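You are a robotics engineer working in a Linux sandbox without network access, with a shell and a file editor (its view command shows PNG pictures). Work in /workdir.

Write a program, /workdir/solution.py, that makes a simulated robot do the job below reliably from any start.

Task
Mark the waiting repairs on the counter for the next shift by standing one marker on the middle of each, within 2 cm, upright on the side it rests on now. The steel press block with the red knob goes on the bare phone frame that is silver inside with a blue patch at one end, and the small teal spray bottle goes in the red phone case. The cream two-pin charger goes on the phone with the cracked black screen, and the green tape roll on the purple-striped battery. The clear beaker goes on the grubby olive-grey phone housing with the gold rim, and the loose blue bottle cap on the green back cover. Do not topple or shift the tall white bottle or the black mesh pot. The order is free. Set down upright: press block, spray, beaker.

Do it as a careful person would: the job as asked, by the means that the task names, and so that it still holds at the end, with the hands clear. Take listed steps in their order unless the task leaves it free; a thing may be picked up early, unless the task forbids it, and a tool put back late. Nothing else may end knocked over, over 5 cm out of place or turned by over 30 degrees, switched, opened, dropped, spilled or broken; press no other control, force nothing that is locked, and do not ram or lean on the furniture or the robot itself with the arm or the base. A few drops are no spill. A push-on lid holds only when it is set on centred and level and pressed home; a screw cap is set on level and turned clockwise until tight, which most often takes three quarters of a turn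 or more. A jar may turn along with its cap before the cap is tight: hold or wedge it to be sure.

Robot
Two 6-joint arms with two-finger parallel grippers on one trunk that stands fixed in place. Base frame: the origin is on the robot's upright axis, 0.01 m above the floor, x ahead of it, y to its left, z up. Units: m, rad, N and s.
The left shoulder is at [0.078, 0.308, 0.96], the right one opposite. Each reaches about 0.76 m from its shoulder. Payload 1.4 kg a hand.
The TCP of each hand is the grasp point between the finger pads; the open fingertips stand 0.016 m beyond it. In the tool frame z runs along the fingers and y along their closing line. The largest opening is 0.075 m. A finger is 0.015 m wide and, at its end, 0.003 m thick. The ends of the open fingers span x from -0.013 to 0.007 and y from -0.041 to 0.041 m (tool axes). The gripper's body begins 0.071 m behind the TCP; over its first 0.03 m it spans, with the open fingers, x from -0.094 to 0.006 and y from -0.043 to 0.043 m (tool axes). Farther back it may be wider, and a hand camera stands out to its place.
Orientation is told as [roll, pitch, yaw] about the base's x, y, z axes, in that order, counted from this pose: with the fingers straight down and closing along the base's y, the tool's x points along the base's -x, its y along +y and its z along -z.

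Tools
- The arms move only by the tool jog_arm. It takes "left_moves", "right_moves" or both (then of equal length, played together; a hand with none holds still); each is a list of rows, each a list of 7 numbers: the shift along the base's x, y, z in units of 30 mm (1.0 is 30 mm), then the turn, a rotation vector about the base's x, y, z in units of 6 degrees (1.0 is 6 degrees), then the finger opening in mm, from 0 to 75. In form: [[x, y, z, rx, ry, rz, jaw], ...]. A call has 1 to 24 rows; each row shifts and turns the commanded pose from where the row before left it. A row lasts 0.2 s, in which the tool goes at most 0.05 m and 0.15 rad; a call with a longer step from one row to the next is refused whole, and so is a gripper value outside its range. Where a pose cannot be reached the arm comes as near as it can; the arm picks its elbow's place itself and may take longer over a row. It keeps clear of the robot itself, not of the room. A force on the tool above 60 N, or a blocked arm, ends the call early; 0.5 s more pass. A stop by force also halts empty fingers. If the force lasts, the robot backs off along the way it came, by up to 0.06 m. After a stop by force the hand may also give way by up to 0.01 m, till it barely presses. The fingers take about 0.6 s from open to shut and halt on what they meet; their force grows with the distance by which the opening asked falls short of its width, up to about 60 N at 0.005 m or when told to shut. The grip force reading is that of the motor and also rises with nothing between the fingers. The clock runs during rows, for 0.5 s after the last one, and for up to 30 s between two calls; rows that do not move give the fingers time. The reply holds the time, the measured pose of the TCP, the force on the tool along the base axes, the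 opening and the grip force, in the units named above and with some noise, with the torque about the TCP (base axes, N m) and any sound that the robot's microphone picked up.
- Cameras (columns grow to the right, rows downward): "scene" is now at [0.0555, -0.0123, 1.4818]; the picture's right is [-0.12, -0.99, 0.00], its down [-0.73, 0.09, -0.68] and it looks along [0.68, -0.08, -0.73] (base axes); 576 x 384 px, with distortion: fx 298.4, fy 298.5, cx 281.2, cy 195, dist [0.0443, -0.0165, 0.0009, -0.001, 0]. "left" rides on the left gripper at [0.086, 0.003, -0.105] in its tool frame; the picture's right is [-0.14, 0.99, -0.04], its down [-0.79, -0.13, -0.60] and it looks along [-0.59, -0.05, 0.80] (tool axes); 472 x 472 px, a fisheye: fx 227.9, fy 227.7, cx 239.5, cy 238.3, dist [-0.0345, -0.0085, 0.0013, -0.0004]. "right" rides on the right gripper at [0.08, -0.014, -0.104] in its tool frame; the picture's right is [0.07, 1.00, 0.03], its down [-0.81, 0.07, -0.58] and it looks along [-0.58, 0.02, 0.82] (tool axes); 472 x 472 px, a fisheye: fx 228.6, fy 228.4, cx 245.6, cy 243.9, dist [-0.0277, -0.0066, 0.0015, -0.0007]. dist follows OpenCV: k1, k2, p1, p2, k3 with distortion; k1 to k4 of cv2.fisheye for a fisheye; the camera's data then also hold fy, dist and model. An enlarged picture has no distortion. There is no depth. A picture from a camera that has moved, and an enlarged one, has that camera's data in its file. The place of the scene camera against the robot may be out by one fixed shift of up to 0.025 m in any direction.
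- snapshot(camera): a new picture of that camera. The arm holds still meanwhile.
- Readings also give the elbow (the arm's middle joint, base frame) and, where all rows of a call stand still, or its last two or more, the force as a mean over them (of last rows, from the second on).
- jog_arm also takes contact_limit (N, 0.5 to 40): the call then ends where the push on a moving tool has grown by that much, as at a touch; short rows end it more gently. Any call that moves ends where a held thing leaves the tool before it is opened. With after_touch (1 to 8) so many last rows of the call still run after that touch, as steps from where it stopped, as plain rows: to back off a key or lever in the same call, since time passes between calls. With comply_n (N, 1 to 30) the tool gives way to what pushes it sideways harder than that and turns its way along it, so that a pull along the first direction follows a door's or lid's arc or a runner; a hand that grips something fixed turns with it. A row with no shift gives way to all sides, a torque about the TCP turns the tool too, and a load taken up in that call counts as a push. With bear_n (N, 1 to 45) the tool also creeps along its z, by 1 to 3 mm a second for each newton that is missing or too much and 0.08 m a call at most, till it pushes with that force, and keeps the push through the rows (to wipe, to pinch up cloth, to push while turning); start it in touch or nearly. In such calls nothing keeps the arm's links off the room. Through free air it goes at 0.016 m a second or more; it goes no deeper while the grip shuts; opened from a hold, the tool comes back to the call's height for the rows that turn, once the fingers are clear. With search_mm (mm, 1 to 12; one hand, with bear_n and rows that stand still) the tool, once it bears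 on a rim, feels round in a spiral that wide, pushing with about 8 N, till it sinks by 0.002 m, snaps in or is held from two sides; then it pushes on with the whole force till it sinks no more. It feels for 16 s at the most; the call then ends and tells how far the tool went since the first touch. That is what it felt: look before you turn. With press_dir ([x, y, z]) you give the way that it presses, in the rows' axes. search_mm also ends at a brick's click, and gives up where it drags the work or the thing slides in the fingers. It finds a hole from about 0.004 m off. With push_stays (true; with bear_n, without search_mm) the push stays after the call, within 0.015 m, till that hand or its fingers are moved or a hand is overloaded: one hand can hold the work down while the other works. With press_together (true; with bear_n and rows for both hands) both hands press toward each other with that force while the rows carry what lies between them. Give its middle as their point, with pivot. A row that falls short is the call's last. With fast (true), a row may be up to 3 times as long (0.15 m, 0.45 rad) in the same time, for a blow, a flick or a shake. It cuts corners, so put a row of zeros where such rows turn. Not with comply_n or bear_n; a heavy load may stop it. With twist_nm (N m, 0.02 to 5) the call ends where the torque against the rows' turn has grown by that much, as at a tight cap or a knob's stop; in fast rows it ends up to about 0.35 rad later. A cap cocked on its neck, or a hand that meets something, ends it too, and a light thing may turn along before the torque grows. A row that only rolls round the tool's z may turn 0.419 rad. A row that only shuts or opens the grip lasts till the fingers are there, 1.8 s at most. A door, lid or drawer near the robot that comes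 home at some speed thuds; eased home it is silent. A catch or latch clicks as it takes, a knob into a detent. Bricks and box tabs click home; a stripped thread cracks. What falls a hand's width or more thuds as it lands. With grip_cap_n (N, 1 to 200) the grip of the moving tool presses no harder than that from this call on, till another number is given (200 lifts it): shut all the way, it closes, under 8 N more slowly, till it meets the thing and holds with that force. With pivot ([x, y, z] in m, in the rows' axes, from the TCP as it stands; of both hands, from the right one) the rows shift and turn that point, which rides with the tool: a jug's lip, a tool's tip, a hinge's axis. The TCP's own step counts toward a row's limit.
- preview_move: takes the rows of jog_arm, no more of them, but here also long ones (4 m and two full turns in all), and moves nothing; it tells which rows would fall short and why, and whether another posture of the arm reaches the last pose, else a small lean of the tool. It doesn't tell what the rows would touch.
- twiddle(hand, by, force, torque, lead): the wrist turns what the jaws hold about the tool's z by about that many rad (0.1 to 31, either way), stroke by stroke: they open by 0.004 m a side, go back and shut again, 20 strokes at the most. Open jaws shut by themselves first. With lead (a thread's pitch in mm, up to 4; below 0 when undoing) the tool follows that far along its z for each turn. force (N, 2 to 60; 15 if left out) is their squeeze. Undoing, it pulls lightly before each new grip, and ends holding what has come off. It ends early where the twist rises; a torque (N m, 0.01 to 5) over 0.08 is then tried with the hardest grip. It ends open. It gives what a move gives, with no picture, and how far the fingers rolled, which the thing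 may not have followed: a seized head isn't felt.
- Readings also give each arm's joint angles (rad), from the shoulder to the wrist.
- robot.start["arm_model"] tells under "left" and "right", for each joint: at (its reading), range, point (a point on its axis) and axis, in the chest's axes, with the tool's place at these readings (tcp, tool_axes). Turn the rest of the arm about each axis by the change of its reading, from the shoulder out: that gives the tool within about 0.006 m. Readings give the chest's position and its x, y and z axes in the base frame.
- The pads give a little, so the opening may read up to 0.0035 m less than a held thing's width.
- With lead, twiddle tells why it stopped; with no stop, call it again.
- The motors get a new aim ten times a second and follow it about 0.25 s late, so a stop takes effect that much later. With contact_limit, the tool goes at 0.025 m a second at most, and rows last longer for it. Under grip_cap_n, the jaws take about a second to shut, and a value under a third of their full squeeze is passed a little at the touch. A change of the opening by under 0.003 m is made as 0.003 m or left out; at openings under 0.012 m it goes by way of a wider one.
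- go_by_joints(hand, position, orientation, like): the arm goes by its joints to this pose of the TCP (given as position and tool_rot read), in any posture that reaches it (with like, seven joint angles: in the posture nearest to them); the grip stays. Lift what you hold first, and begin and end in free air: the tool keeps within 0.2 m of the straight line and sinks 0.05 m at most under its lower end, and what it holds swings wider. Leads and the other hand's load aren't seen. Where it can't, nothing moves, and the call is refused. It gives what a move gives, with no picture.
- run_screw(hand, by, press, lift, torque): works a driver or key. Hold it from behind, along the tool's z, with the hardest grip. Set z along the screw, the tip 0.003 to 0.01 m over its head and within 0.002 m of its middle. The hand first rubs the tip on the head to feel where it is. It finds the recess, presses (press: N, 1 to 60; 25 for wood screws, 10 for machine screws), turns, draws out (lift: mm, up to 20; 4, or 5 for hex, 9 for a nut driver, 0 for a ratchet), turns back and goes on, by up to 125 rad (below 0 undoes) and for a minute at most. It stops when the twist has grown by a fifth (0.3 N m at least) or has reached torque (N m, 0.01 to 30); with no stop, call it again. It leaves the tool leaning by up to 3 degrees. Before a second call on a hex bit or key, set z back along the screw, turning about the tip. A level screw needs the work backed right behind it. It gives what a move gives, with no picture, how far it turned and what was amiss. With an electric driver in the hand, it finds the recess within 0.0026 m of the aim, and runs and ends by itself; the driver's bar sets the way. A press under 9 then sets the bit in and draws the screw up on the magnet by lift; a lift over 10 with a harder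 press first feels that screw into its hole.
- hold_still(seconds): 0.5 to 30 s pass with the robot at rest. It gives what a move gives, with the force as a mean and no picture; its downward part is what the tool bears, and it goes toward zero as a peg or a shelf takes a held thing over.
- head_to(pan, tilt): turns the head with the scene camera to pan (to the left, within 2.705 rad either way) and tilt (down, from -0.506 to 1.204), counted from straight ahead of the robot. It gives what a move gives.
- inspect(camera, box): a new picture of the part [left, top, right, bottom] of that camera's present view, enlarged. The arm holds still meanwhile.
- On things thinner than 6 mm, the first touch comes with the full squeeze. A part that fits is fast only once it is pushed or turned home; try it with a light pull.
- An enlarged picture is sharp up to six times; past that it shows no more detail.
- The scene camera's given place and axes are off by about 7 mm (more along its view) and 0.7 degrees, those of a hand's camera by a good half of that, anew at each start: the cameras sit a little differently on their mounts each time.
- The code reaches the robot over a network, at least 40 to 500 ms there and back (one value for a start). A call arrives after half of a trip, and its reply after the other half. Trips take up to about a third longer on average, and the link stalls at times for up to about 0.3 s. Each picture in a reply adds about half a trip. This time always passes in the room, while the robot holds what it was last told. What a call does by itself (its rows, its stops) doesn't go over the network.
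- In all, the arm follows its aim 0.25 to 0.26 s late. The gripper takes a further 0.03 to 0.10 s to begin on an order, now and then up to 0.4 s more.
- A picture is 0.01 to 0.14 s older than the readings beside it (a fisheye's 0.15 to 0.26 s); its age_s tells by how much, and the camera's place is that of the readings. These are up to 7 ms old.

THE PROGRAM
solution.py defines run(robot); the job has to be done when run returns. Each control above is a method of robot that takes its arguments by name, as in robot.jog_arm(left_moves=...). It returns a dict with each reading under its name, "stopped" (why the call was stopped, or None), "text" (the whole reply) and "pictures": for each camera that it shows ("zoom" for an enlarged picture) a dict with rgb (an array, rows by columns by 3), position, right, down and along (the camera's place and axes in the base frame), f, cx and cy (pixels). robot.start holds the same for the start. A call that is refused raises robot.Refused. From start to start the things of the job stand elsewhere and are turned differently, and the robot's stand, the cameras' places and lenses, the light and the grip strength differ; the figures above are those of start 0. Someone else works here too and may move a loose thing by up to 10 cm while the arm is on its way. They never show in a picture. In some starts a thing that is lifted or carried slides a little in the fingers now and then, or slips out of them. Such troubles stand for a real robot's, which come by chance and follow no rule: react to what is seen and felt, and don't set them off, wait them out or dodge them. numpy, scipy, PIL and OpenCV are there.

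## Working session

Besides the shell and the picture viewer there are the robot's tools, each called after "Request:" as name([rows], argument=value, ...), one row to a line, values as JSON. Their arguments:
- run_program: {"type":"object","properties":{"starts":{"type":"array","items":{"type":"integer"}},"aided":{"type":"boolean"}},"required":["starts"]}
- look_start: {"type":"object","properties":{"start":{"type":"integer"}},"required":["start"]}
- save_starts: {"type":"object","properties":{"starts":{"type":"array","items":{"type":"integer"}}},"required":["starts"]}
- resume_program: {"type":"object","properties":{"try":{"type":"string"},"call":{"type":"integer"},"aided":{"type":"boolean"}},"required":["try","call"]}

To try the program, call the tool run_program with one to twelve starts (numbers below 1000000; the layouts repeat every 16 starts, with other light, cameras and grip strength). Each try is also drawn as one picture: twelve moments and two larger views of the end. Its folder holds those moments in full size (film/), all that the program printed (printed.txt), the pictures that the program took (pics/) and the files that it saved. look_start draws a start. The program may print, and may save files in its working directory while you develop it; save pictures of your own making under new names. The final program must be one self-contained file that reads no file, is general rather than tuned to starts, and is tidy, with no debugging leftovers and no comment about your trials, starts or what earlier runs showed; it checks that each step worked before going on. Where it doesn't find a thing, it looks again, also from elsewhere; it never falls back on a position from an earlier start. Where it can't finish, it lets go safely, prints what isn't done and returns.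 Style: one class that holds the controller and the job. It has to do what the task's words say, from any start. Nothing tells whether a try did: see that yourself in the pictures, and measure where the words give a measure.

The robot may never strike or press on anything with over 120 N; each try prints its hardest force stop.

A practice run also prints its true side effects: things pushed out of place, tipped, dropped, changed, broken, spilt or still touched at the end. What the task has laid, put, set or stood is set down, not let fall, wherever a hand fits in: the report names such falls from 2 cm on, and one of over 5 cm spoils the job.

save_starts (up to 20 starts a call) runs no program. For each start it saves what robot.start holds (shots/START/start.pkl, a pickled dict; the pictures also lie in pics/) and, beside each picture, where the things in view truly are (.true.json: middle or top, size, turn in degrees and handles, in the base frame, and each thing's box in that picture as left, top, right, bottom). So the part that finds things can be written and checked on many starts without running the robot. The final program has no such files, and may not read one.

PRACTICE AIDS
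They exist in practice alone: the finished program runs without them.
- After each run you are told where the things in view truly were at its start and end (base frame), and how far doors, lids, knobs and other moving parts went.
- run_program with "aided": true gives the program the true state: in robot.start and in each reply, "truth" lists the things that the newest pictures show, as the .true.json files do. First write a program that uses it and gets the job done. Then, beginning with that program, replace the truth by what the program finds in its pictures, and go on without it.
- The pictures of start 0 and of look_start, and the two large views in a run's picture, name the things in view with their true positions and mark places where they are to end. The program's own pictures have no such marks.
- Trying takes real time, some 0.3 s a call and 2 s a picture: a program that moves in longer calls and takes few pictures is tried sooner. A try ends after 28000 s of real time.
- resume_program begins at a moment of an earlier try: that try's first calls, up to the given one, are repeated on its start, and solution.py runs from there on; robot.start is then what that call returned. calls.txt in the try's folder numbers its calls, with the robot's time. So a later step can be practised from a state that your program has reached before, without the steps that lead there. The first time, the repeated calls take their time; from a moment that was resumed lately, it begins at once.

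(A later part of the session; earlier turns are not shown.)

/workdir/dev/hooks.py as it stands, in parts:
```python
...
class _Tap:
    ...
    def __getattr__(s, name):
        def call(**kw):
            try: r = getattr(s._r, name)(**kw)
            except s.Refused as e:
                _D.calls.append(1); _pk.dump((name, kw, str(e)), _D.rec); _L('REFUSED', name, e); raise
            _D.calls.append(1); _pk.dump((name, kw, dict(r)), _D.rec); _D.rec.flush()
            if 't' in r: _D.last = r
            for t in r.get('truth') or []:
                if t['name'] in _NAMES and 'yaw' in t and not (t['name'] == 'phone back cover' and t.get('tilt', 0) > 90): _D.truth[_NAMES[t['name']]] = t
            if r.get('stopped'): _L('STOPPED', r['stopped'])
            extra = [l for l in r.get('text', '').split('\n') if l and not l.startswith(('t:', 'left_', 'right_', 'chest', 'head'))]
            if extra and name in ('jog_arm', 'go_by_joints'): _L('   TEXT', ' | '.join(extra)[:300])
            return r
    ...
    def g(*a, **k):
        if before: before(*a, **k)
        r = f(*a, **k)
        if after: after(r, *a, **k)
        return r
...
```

```bash
cd /workdir && ls runs/008_start0 | tr '\n' ' ' && head -105 runs/008_start0/log.txt | cut -c1-230
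```

```text
calls.txt film film.png log.txt o015_survey.png o018_reg_beaker.png o020_reg_beaker.png o022_reg_beaker.png o025_reg_beaker.png o029_load.png o029_reg_housing.png o031_load.png o031_reg_housing.png o051_survey.png o054_reg_tape.png o056_reg_tape.png o058_reg_tape.png o063_reg_tape.png o067_load.png o067_reg_battery.png o069_load.png o069_reg_battery.png o090_survey.png o093_reg_cap.png o095_reg_cap.png o097_reg_cap.png o100_reg_cap.png o108_load.png o108_reg_cover.png o110_load.png o110_reg_cover.png o131_survey.png o134_reg_spray.png o136_reg_spray.png o138_reg_spray.png o141_reg_spray.png o145_load.png o145_reg_case.png o147_load.png o147_reg_case.png o169_survey.png o172_reg_charger.png o174_reg_charger.png o176_reg_charger.png o179_reg_charger.png o183_load.png o183_reg_phone.png o185_load.png o185_reg_phone.png o207_survey.png o210_reg_block.png o212_reg_block.png o214_reg_block.png o220_reg_block.png o228_load.png o228_reg_frame.png o230_load.png o230_reg_frame.png o251_survey.png pics printed.txt rec.pkl solution.py [0]   work
[0]   find_fingers
[1]   set_jaw 0.075
[2]    TEXT left joints allow a turn about the tool's z of: [1.92, -2.094]
[2]      l at[380.  332.2 279. ] lag[ 0.  -2.2  1. ] w75.1 g0.1 F[1.7 1.3 2.2] el2.19
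[3]   inhand [-4.7 -0.1  3.6] [0. 0. 0.] {'fingers': 0.9245283018867925}
[4]   find_fingers
[5]   set_jaw 0.075
[6]    TEXT right joints allow a turn about the tool's z of: [2.094, -1.92]
[6]      r at[ 381.1 -330.5  279.9] lag[-1.1  0.5  0.1] w75.1 g0.1 F[2.3 0.5 1.9] el2.19
[7]   inhand [ 1.5  0.4 -0.9] [0. 0. 0.] {'fingers': 0.9811320754716981}
[15] SURVEY cpu12 level 0.7881 missing [] spr92/100 blo90/85 cap100/100 tap100/75 bot100/95 pot86/89 cas95/99 cov93/91 bat95/100 fra83/99 hou88/96 box88/100 pho100/100 cha86/93 bea86/85
[15]    miss bea164 tap183 cap88 spr207 cha238 blo97 TRUE bea158 tap183 cap88 spr207 cha242 blo95
[15]  plan beaker left tilt24 h-24>8 at[482.8 119.6  79.4] open0.032 cost 0.1,0.0,1.2 err[0. 0. 0. 0. 0. 0.][0. 0. 0.]
[15] PICK beaker
[16]   set_jaw 0.075
[17]    TEXT left joints allow a turn about the tool's z of: [2.094, -2.094]
[17]      l at[297.3 177.6 220.3] lag[-2.   2.7  1.6] w75.1 g0.1 F[ 3.6 -2.1  1.1] el1.55
[18]   reg beaker d [-3.2  3.9  0.5] [1.6 1.5 2.2] sd [16.3 15.2 15.5] bea43 blo66 box100 cas91 cha67 cov81 fra100 hou93 pho97 pot93 spr96
[18]   refine beaker [0.1 0.2 0. ] sup0.43 sc0.34
[18]  plan beaker left tilt24 h-24>8 at[482.8 119.6  79.4] open0.032 cost 0.1,0.0,1.2 err[ 0.4  0.5  0.4  1.2  0.7 -1.8][ 0.9 -1.2  3. ]
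[19]    TEXT left joints allow a turn about the tool's z of: [2.094, -2.094]
[19]      l at[480.7 117.4 202.7] lag[ 2.3  2.2 -3.3] w75.1 g0.1 F[-0.9 -0.8  0.7] el1.16
[20]   reg beaker d [-0.7 -0.9  1.3] [ 0.4  0.4 -0.6] sd [ 6.7  9.1 10. ] bat100 bea53 blo65 bot60 box91 cap100 cas95 cha58 cov91 fra100 hou88 pho98 pot76 spr96 tap68
[20]   refine beaker [-0.3  0.4  0. ] sup0.61 sc0.57
[20]  plan beaker left tilt24 h-24>8 at[482.8 119.6  79.4] open0.032 cost 0.1,0.0,1.2 err[ 0.2  0.2  0.5  1.8  0.8 -1.3][ 3.4 -2.5  3.3]
[21]    TEXT left joints allow a turn about the tool's z of: [2.094, -2.094]
[21]      l at[483.3 119.5 141.7] lag[-0.4  0.1 -2.3] w32.4 g0.0 F[ 3.2 -1.6  1.2] el1.40
[22]   reg beaker d [ 1.3  0.6 -2.1] [-0.1 -0.  -0. ] sd [4.8 5.5 6.2] bat100 bea49 blo57 box94 cap100 cas88 cha53 cov90 fra100 hou91 pho93 pot91 spr98 tap85
[22]   refine beaker [-0.2  0.1  0. ] sup0.46 sc0.48
[22]   settle 0.002
[23]    TEXT left joints allow a turn about the tool's z of: [2.094, -2.094]
[23]      l at[482.7 119.8 127.9] lag[-0.5 -0.1 -0.8] w32.4 g0.0 F[ 2.1 -1.4  1.3] el1.45
[24]    TEXT left joints allow a turn about the tool's z of: [2.094, -2.094]
[24]      l at[484.1 119.6  83.7] lag[-1.2 -0.1 -4.4] w32.4 g0.1 F[-0.7 -0.2  2.3] el1.58
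[25]   reg beaker d [ 0.8  0.6 -0.4] [-0.1 -0.  -0. ] sd [4.5 4.9 5.4] bat99 bea61 blo30 box98 cap100 cas47 cha54 cov90 fra93 hou99 pho84 pot98 spr89 tap100
[25]   refine beaker [ 0.5 -0.2  0. ] sup0.60 sc0.62
[25]   settle
[26]    TEXT left joints allow a turn about the tool's z of: [2.094, -2.094]
[26]      l at[482.6 119.4  80.2] lag[-1.   0.1 -5.2] w32.4 g0.1 F[-0.9 -0.8  0.5] el1.58
[26]   set_jaw 0
[27]    TEXT left joints allow a turn about the tool's z of: [2.094, -2.094]
[27]      l at[482.3 120.   78.2] lag[-0.7 -0.5 -3.1] w6.1 g34.5 F[-1.8  0.1  0.1] el1.58
[27] PLACE beaker 0.032
[28]    TEXT left joints allow a turn about the tool's z of: [2.094, -2.094]
[28]      l at[477.  122.3  92. ] lag[ 5.  -2.2 14.5] w6.1 g33.6 F[-0.1 -0.4 -3.5] el1.53 foot13.7 tilt2.0
[29]   inhand [-3.1  0.4  3.1] [-0.8  3.5 -0.1] {'beaker': 0.5641025641025641}
[29]   load l at[477.  122.3  92. ] lag[ 5.  -2.2 14.5] w6.1 g33.6 F[-0.1 -0.4 -3.5] el1.53 foot11.8 tilt5.5 TRUE foot 12 tilt 4
[29]   reg housing d [ 0.2  1.  -1.1] [-0.1  0.   0. ] sd [2.8 3.1 3.4] bat86 blo18 box95 cap100 cas100 cha54 cov89 fra100 hou92 pho100 pot99 spr92 tap86
[29]   refine housing [-0.2 -0.   0. ] sup0.98 sc0.76
[30]    TEXT left joints allow a turn about the tool's z of: [2.269, -1.92]
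[30]      l at[449.6 281.2 100.1] lag[2.8 1.5 6.2] w5.9 g34.1 F[ 5.  -0.7 -0.5] el1.85 foot19.7 tilt4.9
[31]   inhand [2.1 0.2 4.5] [-0.3  9.7  0.1] {'beaker': 0.5897435897435898}
[31]   load l at[449.6 281.2 100.1] lag[2.8 1.5 6.2] w5.9 g34.1 F[ 5.  -0.7 -0.5] el1.85 foot16.0 tilt14.6 TRUE foot 21 tilt 4
[31]   reg housing d [ 0.4 -0.7 -1.4] [-0.7 -0.9 -0.4] sd [7.2 7.2 7.8] bat97 blo57 bot39 box61 cas100 fra100 hou97 pho100 pot93 spr95
[31]   refine housing [-0.1 -0.   0. ] sup0.98 sc0.65
[32]    TEXT left joints allow a turn about the tool's z of: [2.269, -1.92]
[32]      l at[443.7 282.   98.1] lag[ 4.  -0.4  7.5] w5.9 g34.1 F[ 3.5 -0.3 -0.5] el2.13 foot14.2 tilt1.9
[32]   touch_down
[33]    TEXT left joints allow a turn about the tool's z of: [2.269, -1.92]
[33]      l at[445.3 282.   93.9] lag[ 2.6 -0.5 -0.5] w5.9 g34.2 F[0.2 0.  1.5] el2.15 foot10.4 tilt0.7
[33]   settle 0.002
[34]    TEXT left joints allow a turn about the tool's z of: [2.269, -1.92]
[34]      l at[447.2 281.5  92.3] lag[ 3.2 -0.3  0.5] w5.9 g34.1 F[-0.5  0.5  0.5] el2.16 foot9.0 tilt0.1
[35]    TEXT left joints allow a turn about the tool's z of: [2.269, -1.92]
[35]      l at[447.4 281.6  89.7] lag[ 3.  -0.4  0.2] w5.9 g33.7 F[0.2 0.9 1.1] el2.17 foot6.3 tilt0.1
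[36]    TEXT left joints allow a turn about the tool's z of: [2.269, -1.92]
[36]      l at[447.4 281.7  87.4] lag[ 3.  -0.5 -0.5] w5.9 g33.4 F[0.1 1.2 1.5] el2.17 foot4.0 tilt0.1
[37]    TEXT left joints allow a turn about the tool's z of: [2.269, -1.92]
[37]      l at[447.1 281.6  82.7] lag[ 3.2 -0.4  1.2] w5.9 g33.3 F[ 0.7 -0.5  0.5] el2.18 foot-0.7 tilt0.1
[38]    TEXT left joints allow a turn about the tool's z of: [2.269, -1.92]
[38]      l at[448.5 281.8  82.3] lag[ 1.8 -0.6 -1.5] w5.9 g33.4 F[0.3 0.2 2.2] el2.19 foot-1.0 tilt0.4
[39]    TEXT left joints allow a turn about the tool's z of: [2.269, -1.92]
[39]      l at[451.5 281.8  82. ] lag[-1.1 -0.6 -4.3] w5.9 g33.7 F[-0.9  0.2  2. ] el2.19 foot-1.0 tilt1.2
[40]    TEXT left joints allow a turn about the tool's z of: [2.269, -1.92]
[40]      l at[454.9 281.3  82.1] lag[-4.5 -0.  -7.4] w5.9 g33.6 F[0.1 0.6 2.8] el2.19 foot-0.7 tilt2.1
[41]    TEXT left joints allow a turn about the tool's z of: [2.269, -1.92]
[41]      l at[452.1 281.6  82.6] lag[-1.8 -0.4  1.9] w5.9 g33.6 F[ 0.4  0.9 -1.2] el2.19 foot-0.3 tilt1.4
[41] WITHDRAW beaker 0.032
[41]   set_jaw 0.032
[42]    TEXT left joints allow a turn about the tool's z of: [2.269, -1.92]
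[42]      l at[451.6 281.7  82.4] lag[-1.3 -0.5  2.1] w32.0 g0.0 F[ 0.5  1.  -1.9] el2.19
[43]    TEXT left joints allow a turn about the tool's z of: [2.269, -1.92]
[43]      l at[450.4 282.  185.7] lag[ 1.1 -0.2  6.9] w32.0 g0.0 F[-0.2 -0.7 -1.8] el1.89
[44]    TEXT left joints allow a turn about the tool's z of: [2.094, -2.094]
[44]      l at[318.8 278.9 219.5] lag[ 1.3  0.2 -1.6] w32.0 g0.1 F[-5.8  1.1 -3.8] el1.55
[51] SURVEY cpu27 level 0.7881 missing [] spr91/100 blo95/96 cap100/100 tap100/72 bot100/96 pot83/81 cas95/99 cov93/91 bat95/100 fra83/99 hou76/88 box88/100 pho100/100 cha86/93 bea80/80
[51]    miss bea7 tap183 cap88 spr207 cha238 blo97 TRUE bea5 tap183 cap88 spr207 cha242 blo95
[51]  plan tape right tilt28 h-12>6 at[ 605.8 -415.8   20. ] open0.075 cost 0.1,0.3,1.1 err[0. 0. 0. 0. 0. 0.][0. 0. 0.]
[51] PICK tape
[52]   set_jaw 0.075
[53]    TEXT right joints allow a turn about the tool's z of: [2.094, -2.094]
[53]      r at[ 318.3 -354.4  220.5] lag[-0.  -0.4  1.4] w75.1 g0.1 F[-0.2 -0.3 -0.7] el1.56
[54]   reg tape d [ 2.3 -1.8 -9.8] [ 1.1 -0.4 -0.5] sd [16.6 14.9 15.5] bat100 blo78 box94 cap100 cas100 cha90 cov91 fra97 pho99 spr100 tap96
[54]   refine tape [-0.1 -0.6  0. ] sup0.96 sc0.96
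[54]  plan tape right tilt34 h-12>6 at[ 605.2 -415.6   21.9] open0.075 cost 0.5,0.0,1.3 err[-0.3  0.3  0.2 -0.7  1.2  0.3][-0.6 -3.6 -7. ]
[55]    TEXT right joints allow a turn about the tool's z of: [2.094, -2.094]
[55]      r at[ 602.8 -416.5  203.8] lag[ 2.4  0.9 -1.9] w75.1 g0.1 F[-5.8  2.  -1.7] el0.54
[56]   reg tape d [-2.8  7.   5.1] [-0.5  0.8 -1.4] sd [ 8.  14.9 16.1] bat100 bot72 cas100 cov71 tap87
[56]   refine tape [ 0.2 -0.1  0. ] sup0.88 sc1.00
[56]  plan tape right tilt28 h-12>6 at[ 605.8 -415.8   20. ] open0.075 cost 0.1,0.3,1.2 err[ 0.6 -0.6  0.7  0.4 -0.6  1.8][ 1.9 -2.3 -6.2]
[57]    TEXT right joints allow a turn about the tool's z of: [2.094, -2.094]
[57]      r at[ 608.3 -415.    61.5] lag[-2.4 -0.8 -1.5] w75.1 g0.1 F[ 4.1 -0.2  0.9] el0.97
[58]   reg tape d [ 3.6  0.3 -2.9] [ 0.8 -0.6  1. ] sd [ 7.2  9.6 10.4] bat100 bot51 cov72 tap76
[58]   refine tape [-0.2 -0.1  0. ] sup0.76 sc1.00
```

View /workdir/runs/008_start0/film.png

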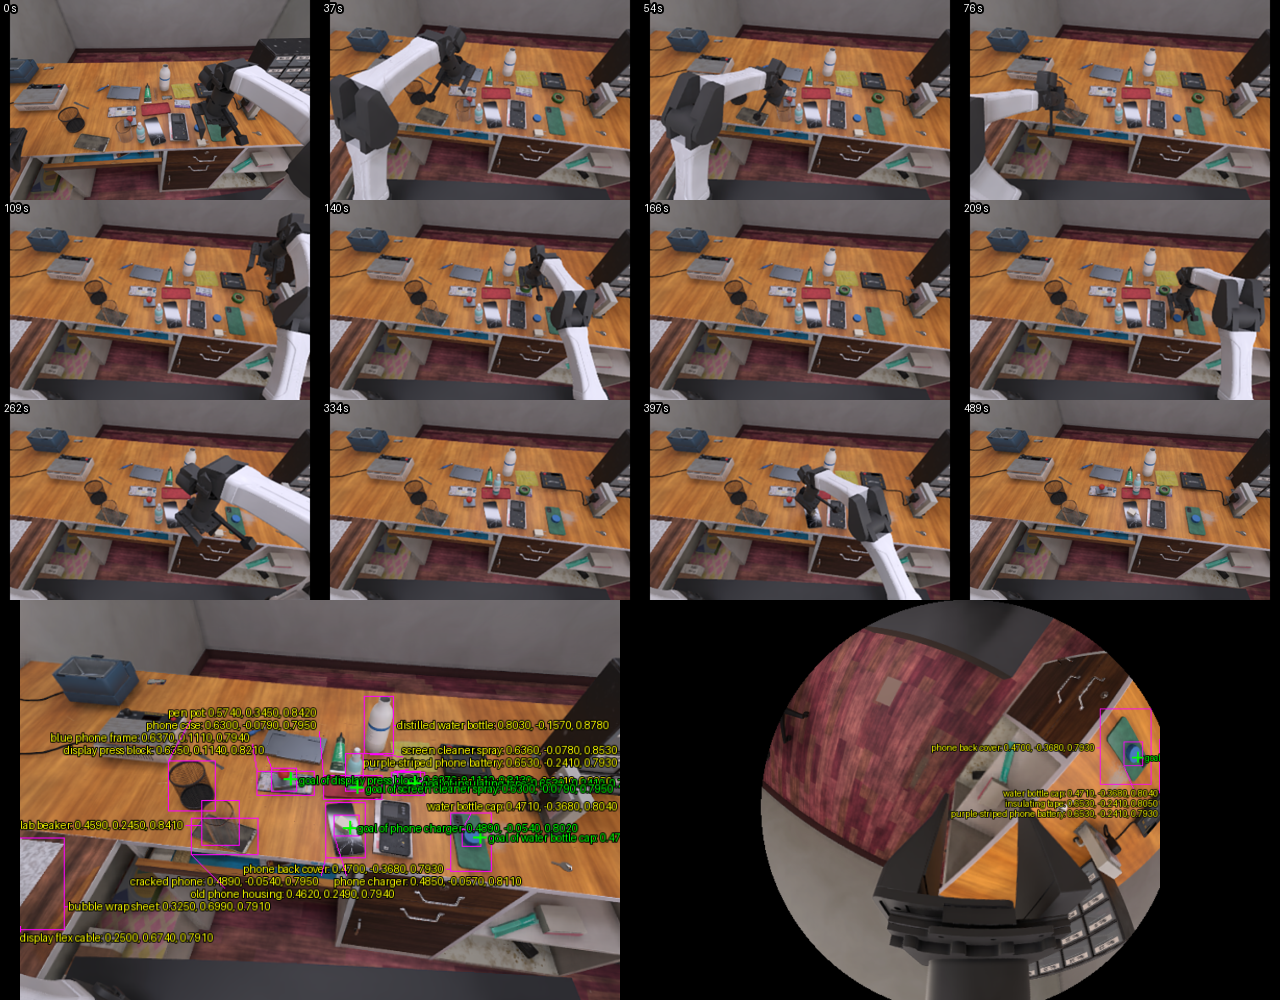

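```bash
cd /workdir && sed -i "s/('t:', 'left_', 'right_', 'chest', 'head')/('t:', 'left_', 'right_', 'chest', 'head', 'left joints', 'right joints')/" dev/hooks.py && grep -E "SURVEY|miss |inhand|load |PICK" runs/008_start0/log.txt | sed -n '10,200p' | sed -E 's/lag\[[^]]*\] //; s/F\[[^]]*\] //' | cut -c1-200; cat > dev/g.py <<'E'
import sys,glob,cv2,numpy as np
# g.py cols scale files... -> dev/v.png
n=int(sys.argv[1]);k=float(sys.argv[2]);ims=[]
for f in sys.argv[3:]:
    im=cv2.imread(f)
    if im.shape[0]==472: im=im[90:]
    im=cv2.resize(im,None,fx=k,fy=k,interpolation=cv2.INTER_AREA if k<1 else cv2.INTER_CUBIC)
    cv2.putText(im,f[5:-4].replace('start',''),(4,14),0,.45,(255,255,255),1);ims.append(im)
while len(ims)%n: ims.append(np.zeros_like(ims[0]))
cv2.imwrite('/workdir/dev/v.png',np.vstack([np.hstack(ims[i:i+n]) for i in range(0,len(ims),n)]))
E
python dev/g.py 3 1 runs/008_start0/o{031,069,110,147,185,230}_load.png
```

```text
[51] SURVEY cpu27 level 0.7881 missing [] spr91/100 blo95/96 cap100/100 tap100/72 bot100/96 pot83/81 cas95/99 cov93/91 bat95/100 fra83/99 hou76/88 box88/100 pho100/100 cha86/93 bea80/80
[51]    miss bea7 tap183 cap88 spr207 cha238 blo97 TRUE bea5 tap183 cap88 spr207 cha242 blo95
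[51] PICK tape
[67]   inhand [ 1.  -0.1 -0.1] [-0.3 -2.2  0.1] {'tape': 0.9361702127659575}
[67]   load r at[ 599.5 -414.8   29.5] w60.1 g15.7 el1.07 foot12.0 tilt0.6 TRUE foot 10 tilt 2
[69]   inhand [-0.5  0.2  1.6] [ 0.   1.4 -0.1] {'tape': 0.8958333333333334}
[69]   load r at[ 649.3 -240.6   48.2] w60.1 g15.8 el0.56 foot29.6 tilt1.1 TRUE foot 31 tilt 0
[90] SURVEY cpu45 level 0.7881 missing [] spr92/100 blo95/96 cap100/100 tap100/96 bot100/96 pot83/82 cas95/99 cov93/91 bat88/100 fra83/98 hou75/89 box88/100 pho100/100 cha89/95 bea80/77
[90]    miss bea6 tap0 cap88 spr207 cha238 blo97 TRUE bea5 tap0 cap88 spr207 cha242 blo95
[90] PICK cap
[108]   inhand [ 0.3 -0.  -0.3] [-0.1 -0.2  0. ] {'cap': 1.0}
[108]   load r at[ 471.9 -278.6   37.3] w38.2 g12.0 el1.19 foot20.4 tilt0.8 TRUE foot 20 tilt 1
[110]   inhand [ 0.1 -0.1 -0.2] [-0.  -0.8  0. ] {'cap': 1.0}
[110]   load r at[ 471.9 -366.3   44.7] w38.2 g12.0 el1.18 foot28.0 tilt0.9 TRUE foot 29 tilt 0
[131] SURVEY cpu65 level 0.7881 missing [] spr92/100 blo95/96 cap100/100 tap100/99 bot100/97 pot83/81 cas95/99 cov93/91 bat88/100 fra83/99 hou76/89 box88/100 pho100/100 cha88/91 bea80/81
[131]    miss bea6 tap0 cap0 spr207 cha238 blo97 TRUE bea5 tap0 cap1 spr207 cha242 blo95
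[131] PICK spray
[145]   inhand [-1.1  0.1  0.7] [ 0.   0.7 -0.1] {'spray': 0.8431372549019608}
[145]   load r at[435.    7.6  71.4] w37.3 g17.8 el1.98 foot11.9 tilt3.4 TRUE foot 10 tilt 3
[147]   inhand [-0.5 -0.   0.4] [-0.   0.8 -0.1] {'spray': 0.66}
[147]   load r at[621.3 -79.2  81.7] w37.3 g18.0 el1.32 foot22.4 tilt2.8 TRUE foot 22 tilt 1
[169] SURVEY cpu96 level 0.7881 missing [] spr93/100 blo95/96 cap100/100 tap100/97 bot100/97 pot83/82 cas94/100 cov93/91 bat88/100 fra83/99 hou75/88 box89/100 pho100/100 cha87/91 bea80/80
[169]    miss bea6 tap0 cap0 spr5 cha238 blo97 TRUE bea5 tap0 cap1 spr6 cha242 blo95
[169] PICK charger
[183]   inhand [ 0.8 -0.5 -0.5] [ 0.  -0.7 -0.2] {'charger': 0.6363636363636364}
[183]   load r at[ 387.5 -269.9   53.6] w29.5 g22.2 el1.95 foot34.6 tilt1.3 TRUE foot 34 tilt 1
[185]   inhand [ 0.2  0.  -0.1] [-0.  -0.2  0. ] {'charger': 0.8181818181818182}
[185]   load r at[490.4 -54.4  60.5] w29.5 g22.7 el0.93 foot41.6 tilt1.4 TRUE foot 39 tilt 0
[207] SURVEY cpu115 level 0.7881 missing ['charger'] spr93/99 blo95/96 cap100/100 tap100/99 bot100/96 pot83/81 cas94/100 cov93/91 bat88/100 fra84/99 hou75/89 box89/100 pho100/100 bea80/81
[207]    miss bea6 tap0 cap0 spr5 chainf blo97 TRUE bea5 tap0 cap1 spr6 cha5 blo95
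[207] PICK block
[228]   inhand [-4.1 -2.   7.7] [ 0.9 -2.3  0.2] {'block': 0.7}
[228]   load l at[538.   74.8  40.6] w30.8 g41.9 el1.42 foot3.2 tilt0.5 TRUE foot 6 tilt 3
[230]   inhand [-3.4  0.9 -1.2] [-0.6 10.9  0.1] {'block': 0.4024390243902439}
[230]   load l at[628.5 112.6  56.9] w30.8 g41.2 el0.80 foot19.9 tilt1.6 TRUE foot 27 tilt 1
[251] SURVEY cpu125 level 0.7881 missing ['block', 'charger'] spr93/100 cap100/100 tap100/97 bot100/96 pot83/81 cas93/100 cov93/91 bat88/100 fra73/91 hou75/89 box89/100 pho100/100 bea80/80
[251]    miss bea6 tap0 cap0 spr5 chainf bloinf TRUE bea5 tap0 cap1 spr6 cha5 blo4
```

View /workdir/dev/v.png

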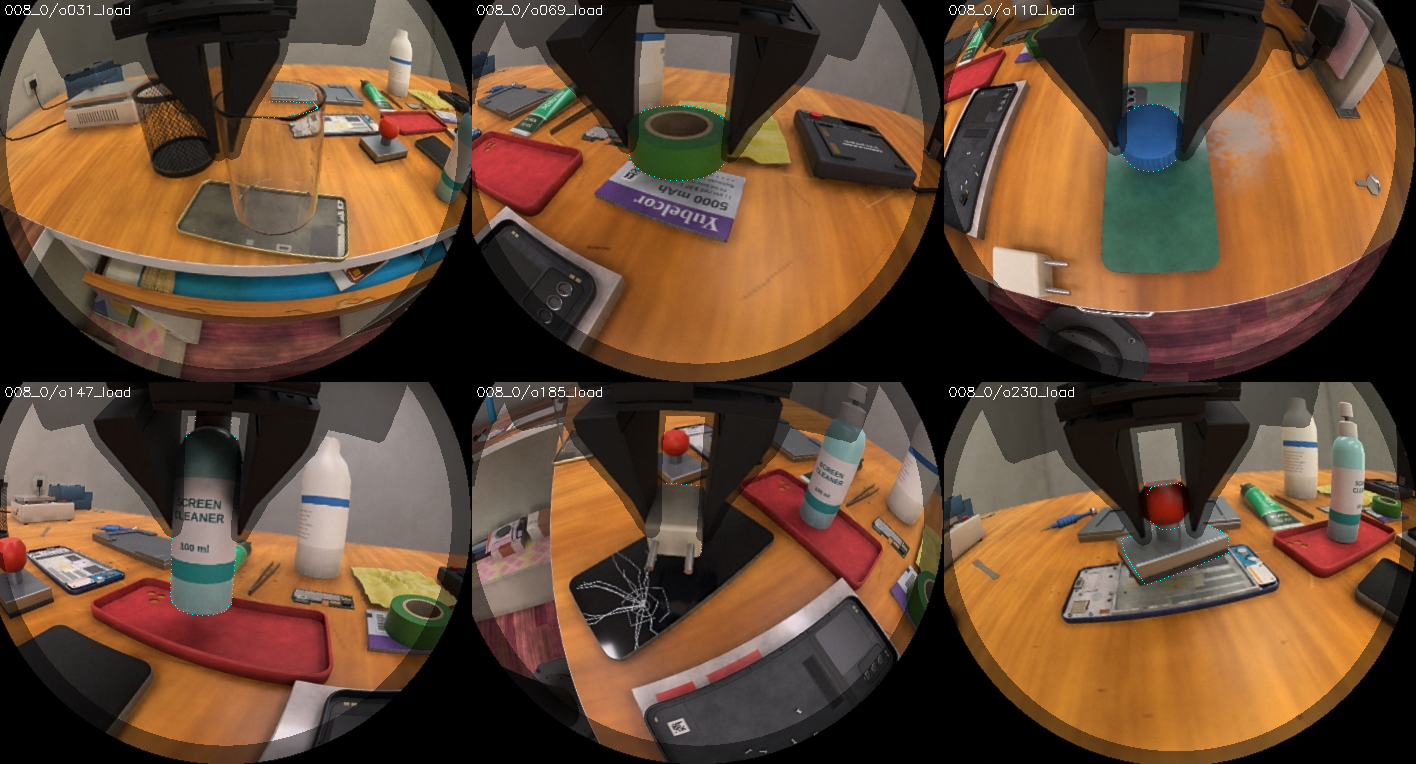

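View /workdir/runs/008_start0/o251_survey.png

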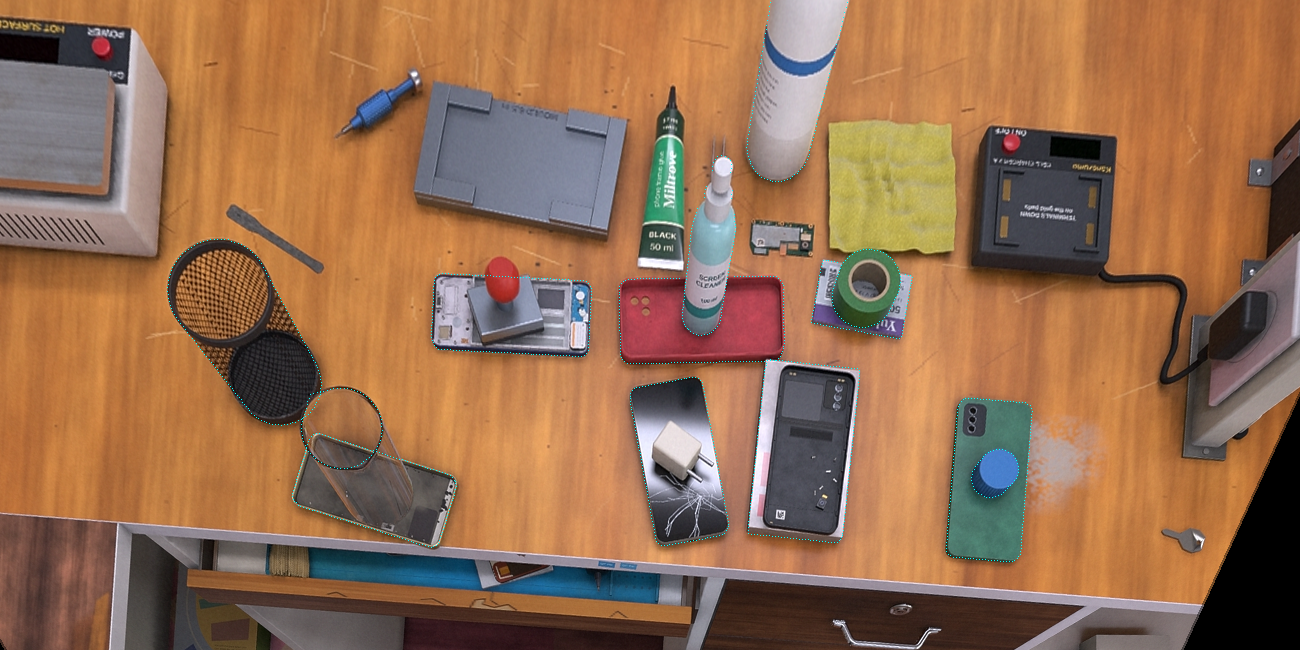

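```bash
cd /workdir && grep -v TEXT runs/008_start0/log.txt | awk -F'[][]' '$2>=212 && $2<=244' | cut -c1-170; python dev/g.py 3 1 runs/008_start0/o{214,220}_reg* runs/008_start0/o228_load.png runs/008_start0/o0{20,22,25}_reg*
```

```text
[212]   reg block d [-2.9 -3.8  1.4] [ 0.6  0.7 -0.3] sd [ 9.5 13.9 15.8] bat100 blo96 bot71 box98 cap100 cas99 cov100 fra100 pho87 spr91 tap96
[212]   refine block [0.1 0.1 0. ] sup0.96 sc0.90
[212]  plan block left tilt34 h-18>-4 at[549.   70.1  36.3] open0.056 cost 0.1,0.0,0.8 err[ 0.5 -0.7  1.4  1.9  0.9 -1.2][ 6.  -4.3  1.6]
[213]      l at[550.   68.3  95.5] lag[-0.8  1.7 -9.5] w56.0 g0.0 F[-0.5 -0.6  2.2] el1.33
[214]   reg block d [ 1.1 -1.1 -2.7] [-0.2 -0.1 -0.3] sd [ 7.6  9.2 10.6] bat100 blo83 box90 cap100 cas99 cov100 fra99 pho83 spr86 tap80
[214]   refine block [-0.2  0.4  0. ] sup0.84 sc0.82
[214]   settle 0.002
[215]      l at[548.3  70.   73.5] lag[-0.5  2.  -6.6] w56.0 g0.1 F[-0.1 -0.9  1.4] el1.36
[216]      l at[548.2  70.1  73.7] lag[ 0.3  2.  -4.1] w56.0 g0.1 F[-3.1  0.7  0.4] el1.36
[217]      l at[547.5  70.5  74.3] lag[ 1.7  1.6 -2. ] w56.0 g0.1 F[-5.3  1.8 -0.1] el1.35
[218]      l at[549.7  70.5  75.1] lag[ 0.9  1.3 -0.9] w56.0 g0.1 F[ 0.9 -0.7  1.2] el1.35
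[219]      l at[549.7  69.5  44.4] lag[-0.6  0.6 -8.3] w56.0 g0.2 F[-0.4 -0.5  2.1] el1.43
[220]   reg block d [ 1.7  0.3 -1.6] [-0.1 -0.2 -0.1] sd [3.8 4.4 5. ] bat82 blo63 box66 cas100 cov100 fra100 pho67 spr95 tap99
[220]   refine block [-0.3  0.4  0. ] sup0.63 sc0.53
[220]   settle
[221]      l at[548.   70.3  32.9] lag[ 0.2  0.4 -4.9] w56.0 g0.0 F[-3.   1.3  0.8] el1.42
[222]      l at[548.9  70.5  33.2] lag[ 0.3 -0.  -1.8] w56.0 g0.0 F[-2.8  1.6 -0.6] el1.42
[223]      l at[548.7  70.5  33.3] lag[ 0.6 -0.4  1.2] w56.0 g0.2 F[-0.3  0.2  0. ] el1.42
[224]      l at[549.2  70.2  33.6] lag[ 0.3 -0.6  3.9] w56.0 g0.2 F[ 3.8 -1.5 -0.9] el1.42
[225]      l at[548.8  69.5  33.7] lag[0.5 0.  6.5] w56.0 g0.1 F[ 3.9 -1.3 -0.3] el1.42
[225]   set_jaw 0
[226]      l at[547.5  70.8  32.7] lag[ 1.8 -1.3  7.5] w30.8 g41.4 F[ 0.  -0.4  0.2] el1.43
[226] PLACE block 0.056
[227]      l at[538.   74.8  40.6] lag[ 9.1 -3.8 20.5] w30.8 g41.9 F[ 0.2  0.5 -3.2] el1.42 foot7.7 tilt2.5
[228]   inhand [-4.1 -2.   7.7] [ 0.9 -2.3  0.2] {'block': 0.7}
[228]   load l at[538.   74.8  40.6] lag[ 9.1 -3.8 20.5] w30.8 g41.9 F[ 0.2  0.5 -3.2] el1.42 foot3.2 tilt0.5 TRUE foot 6 tilt 3
[228]   reg frame d [-0.1  2.6 -2. ] [-0.1  0.1  0.2] sd [2.7 3.1 3.5] bat92 box62 cap76 cas100 cov100 fra99 hou67 pho77 spr73 tap100
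[228]   refine frame [ 0.3 -0.1  0. ] sup0.99 sc0.50
[229]      l at[628.5 112.6  56.9] lag[4.  2.3 3.9] w30.8 g41.2 F[-8.5  3.5 -2.7] el0.80 foot19.9 tilt1.6
[230]   inhand [-3.4  0.9 -1.2] [-0.6 10.9  0.1] {'block': 0.4024390243902439}
[230]   load l at[628.5 112.6  56.9] lag[4.  2.3 3.9] w30.8 g41.2 F[-8.5  3.5 -2.7] el0.80 foot19.9 tilt1.6 TRUE foot 27 tilt 1
[230]   reg frame d [-1.2 -3.8  3.2] [ 0.  -0.3 -0.3] sd [ 8.1 12.  13.3] bat100 bot42 box90 cas98 fra97 pho71 spr57 tap100
[230]   refine frame [-0.   0.3  0. ] sup0.99 sc0.70
[231]      l at[620.8 115.   58.5] lag[4.2 2.6 4. ] w30.8 g41.4 F[-3.3  1.3 -1.6] el0.77 foot20.9 tilt0.8
[231]   touch_down
[232]      l at[619.6 116.8  47.9] lag[5.4 0.9 2.6] w30.8 g41.1 F[ 0.5 -0.3 -0.6] el0.81 foot10.3 tilt1.1
[232]   settle 0.002
[233]      l at[624.3 119.6  48.9] lag[ 6.1 -1.1  4.2] w30.8 g41.3 F[-3.3 -0.1 -0.9] el0.80 foot11.5 tilt0.4
[234]      l at[625.6 118.7  50.5] lag[ 5.6 -2.3  4.2] w30.8 g42.1 F[-7.6  2.5 -1.6] el0.79 foot13.1 tilt0.1
[235]      l at[626.5 118.   48.7] lag[ 4.7 -1.6  2.9] w30.8 g41.4 F[-1.8  0.8 -0.4] el0.79 foot11.4 tilt0.1
[236]      l at[627.8 117.5  49.4] lag[ 3.5 -1.1 -0.8] w30.8 g41.2 F[-1.   0.4  0.6] el0.79 foot12.1 tilt0.5
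[237]      l at[628.  117.8  46.4] lag[ 3.4 -1.4 -0.9] w30.8 g41.5 F[-1.4  0.4  0.1] el0.79 foot9.1 tilt0.4
[238]      l at[628.9 117.5  43.9] lag[ 2.5 -1.1 -1.4] w30.8 g41.6 F[-1.  -0.3  0.6] el0.79 foot6.6 tilt0.5
[239]      l at[628.9 117.6  39.8] lag[ 2.5 -1.2 -0.3] w30.8 g42.1 F[ 2.1 -2.2  0. ] el0.81 foot2.6 tilt0.5
[240]      l at[630.5 116.8  39.7] lag[ 0.9 -0.4 -3.3] w30.8 g41.5 F[ 3.1 -1.6  1.1] el0.81 foot2.6 tilt0.9
[241]      l at[629.5 116.8  40.2] lag[ 1.7 -0.3  5.6] w30.8 g41.8 F[-0.4  0.8 -1.6] el0.81 foot3.0 tilt0.8
[241] WITHDRAW block 0.056
[241]   set_jaw 0.056
[242]      l at[629.4 116.8  41.2] lag[ 1.8 -0.3  4.6] w55.8 g0.2 F[-4.4  1.6 -1.3] el0.81
[243]      l at[591.2 120.8 197. ] lag[-0.4 -0.4  3.5] w55.8 g0.1 F[-1.1  0.8 -1.5] el0.36
[244]      l at[308.2 208.3 219. ] lag[-3.9  1.8  0.4] w55.8 g0.1 F[ 5.  -1.5  3.3] el1.54
```

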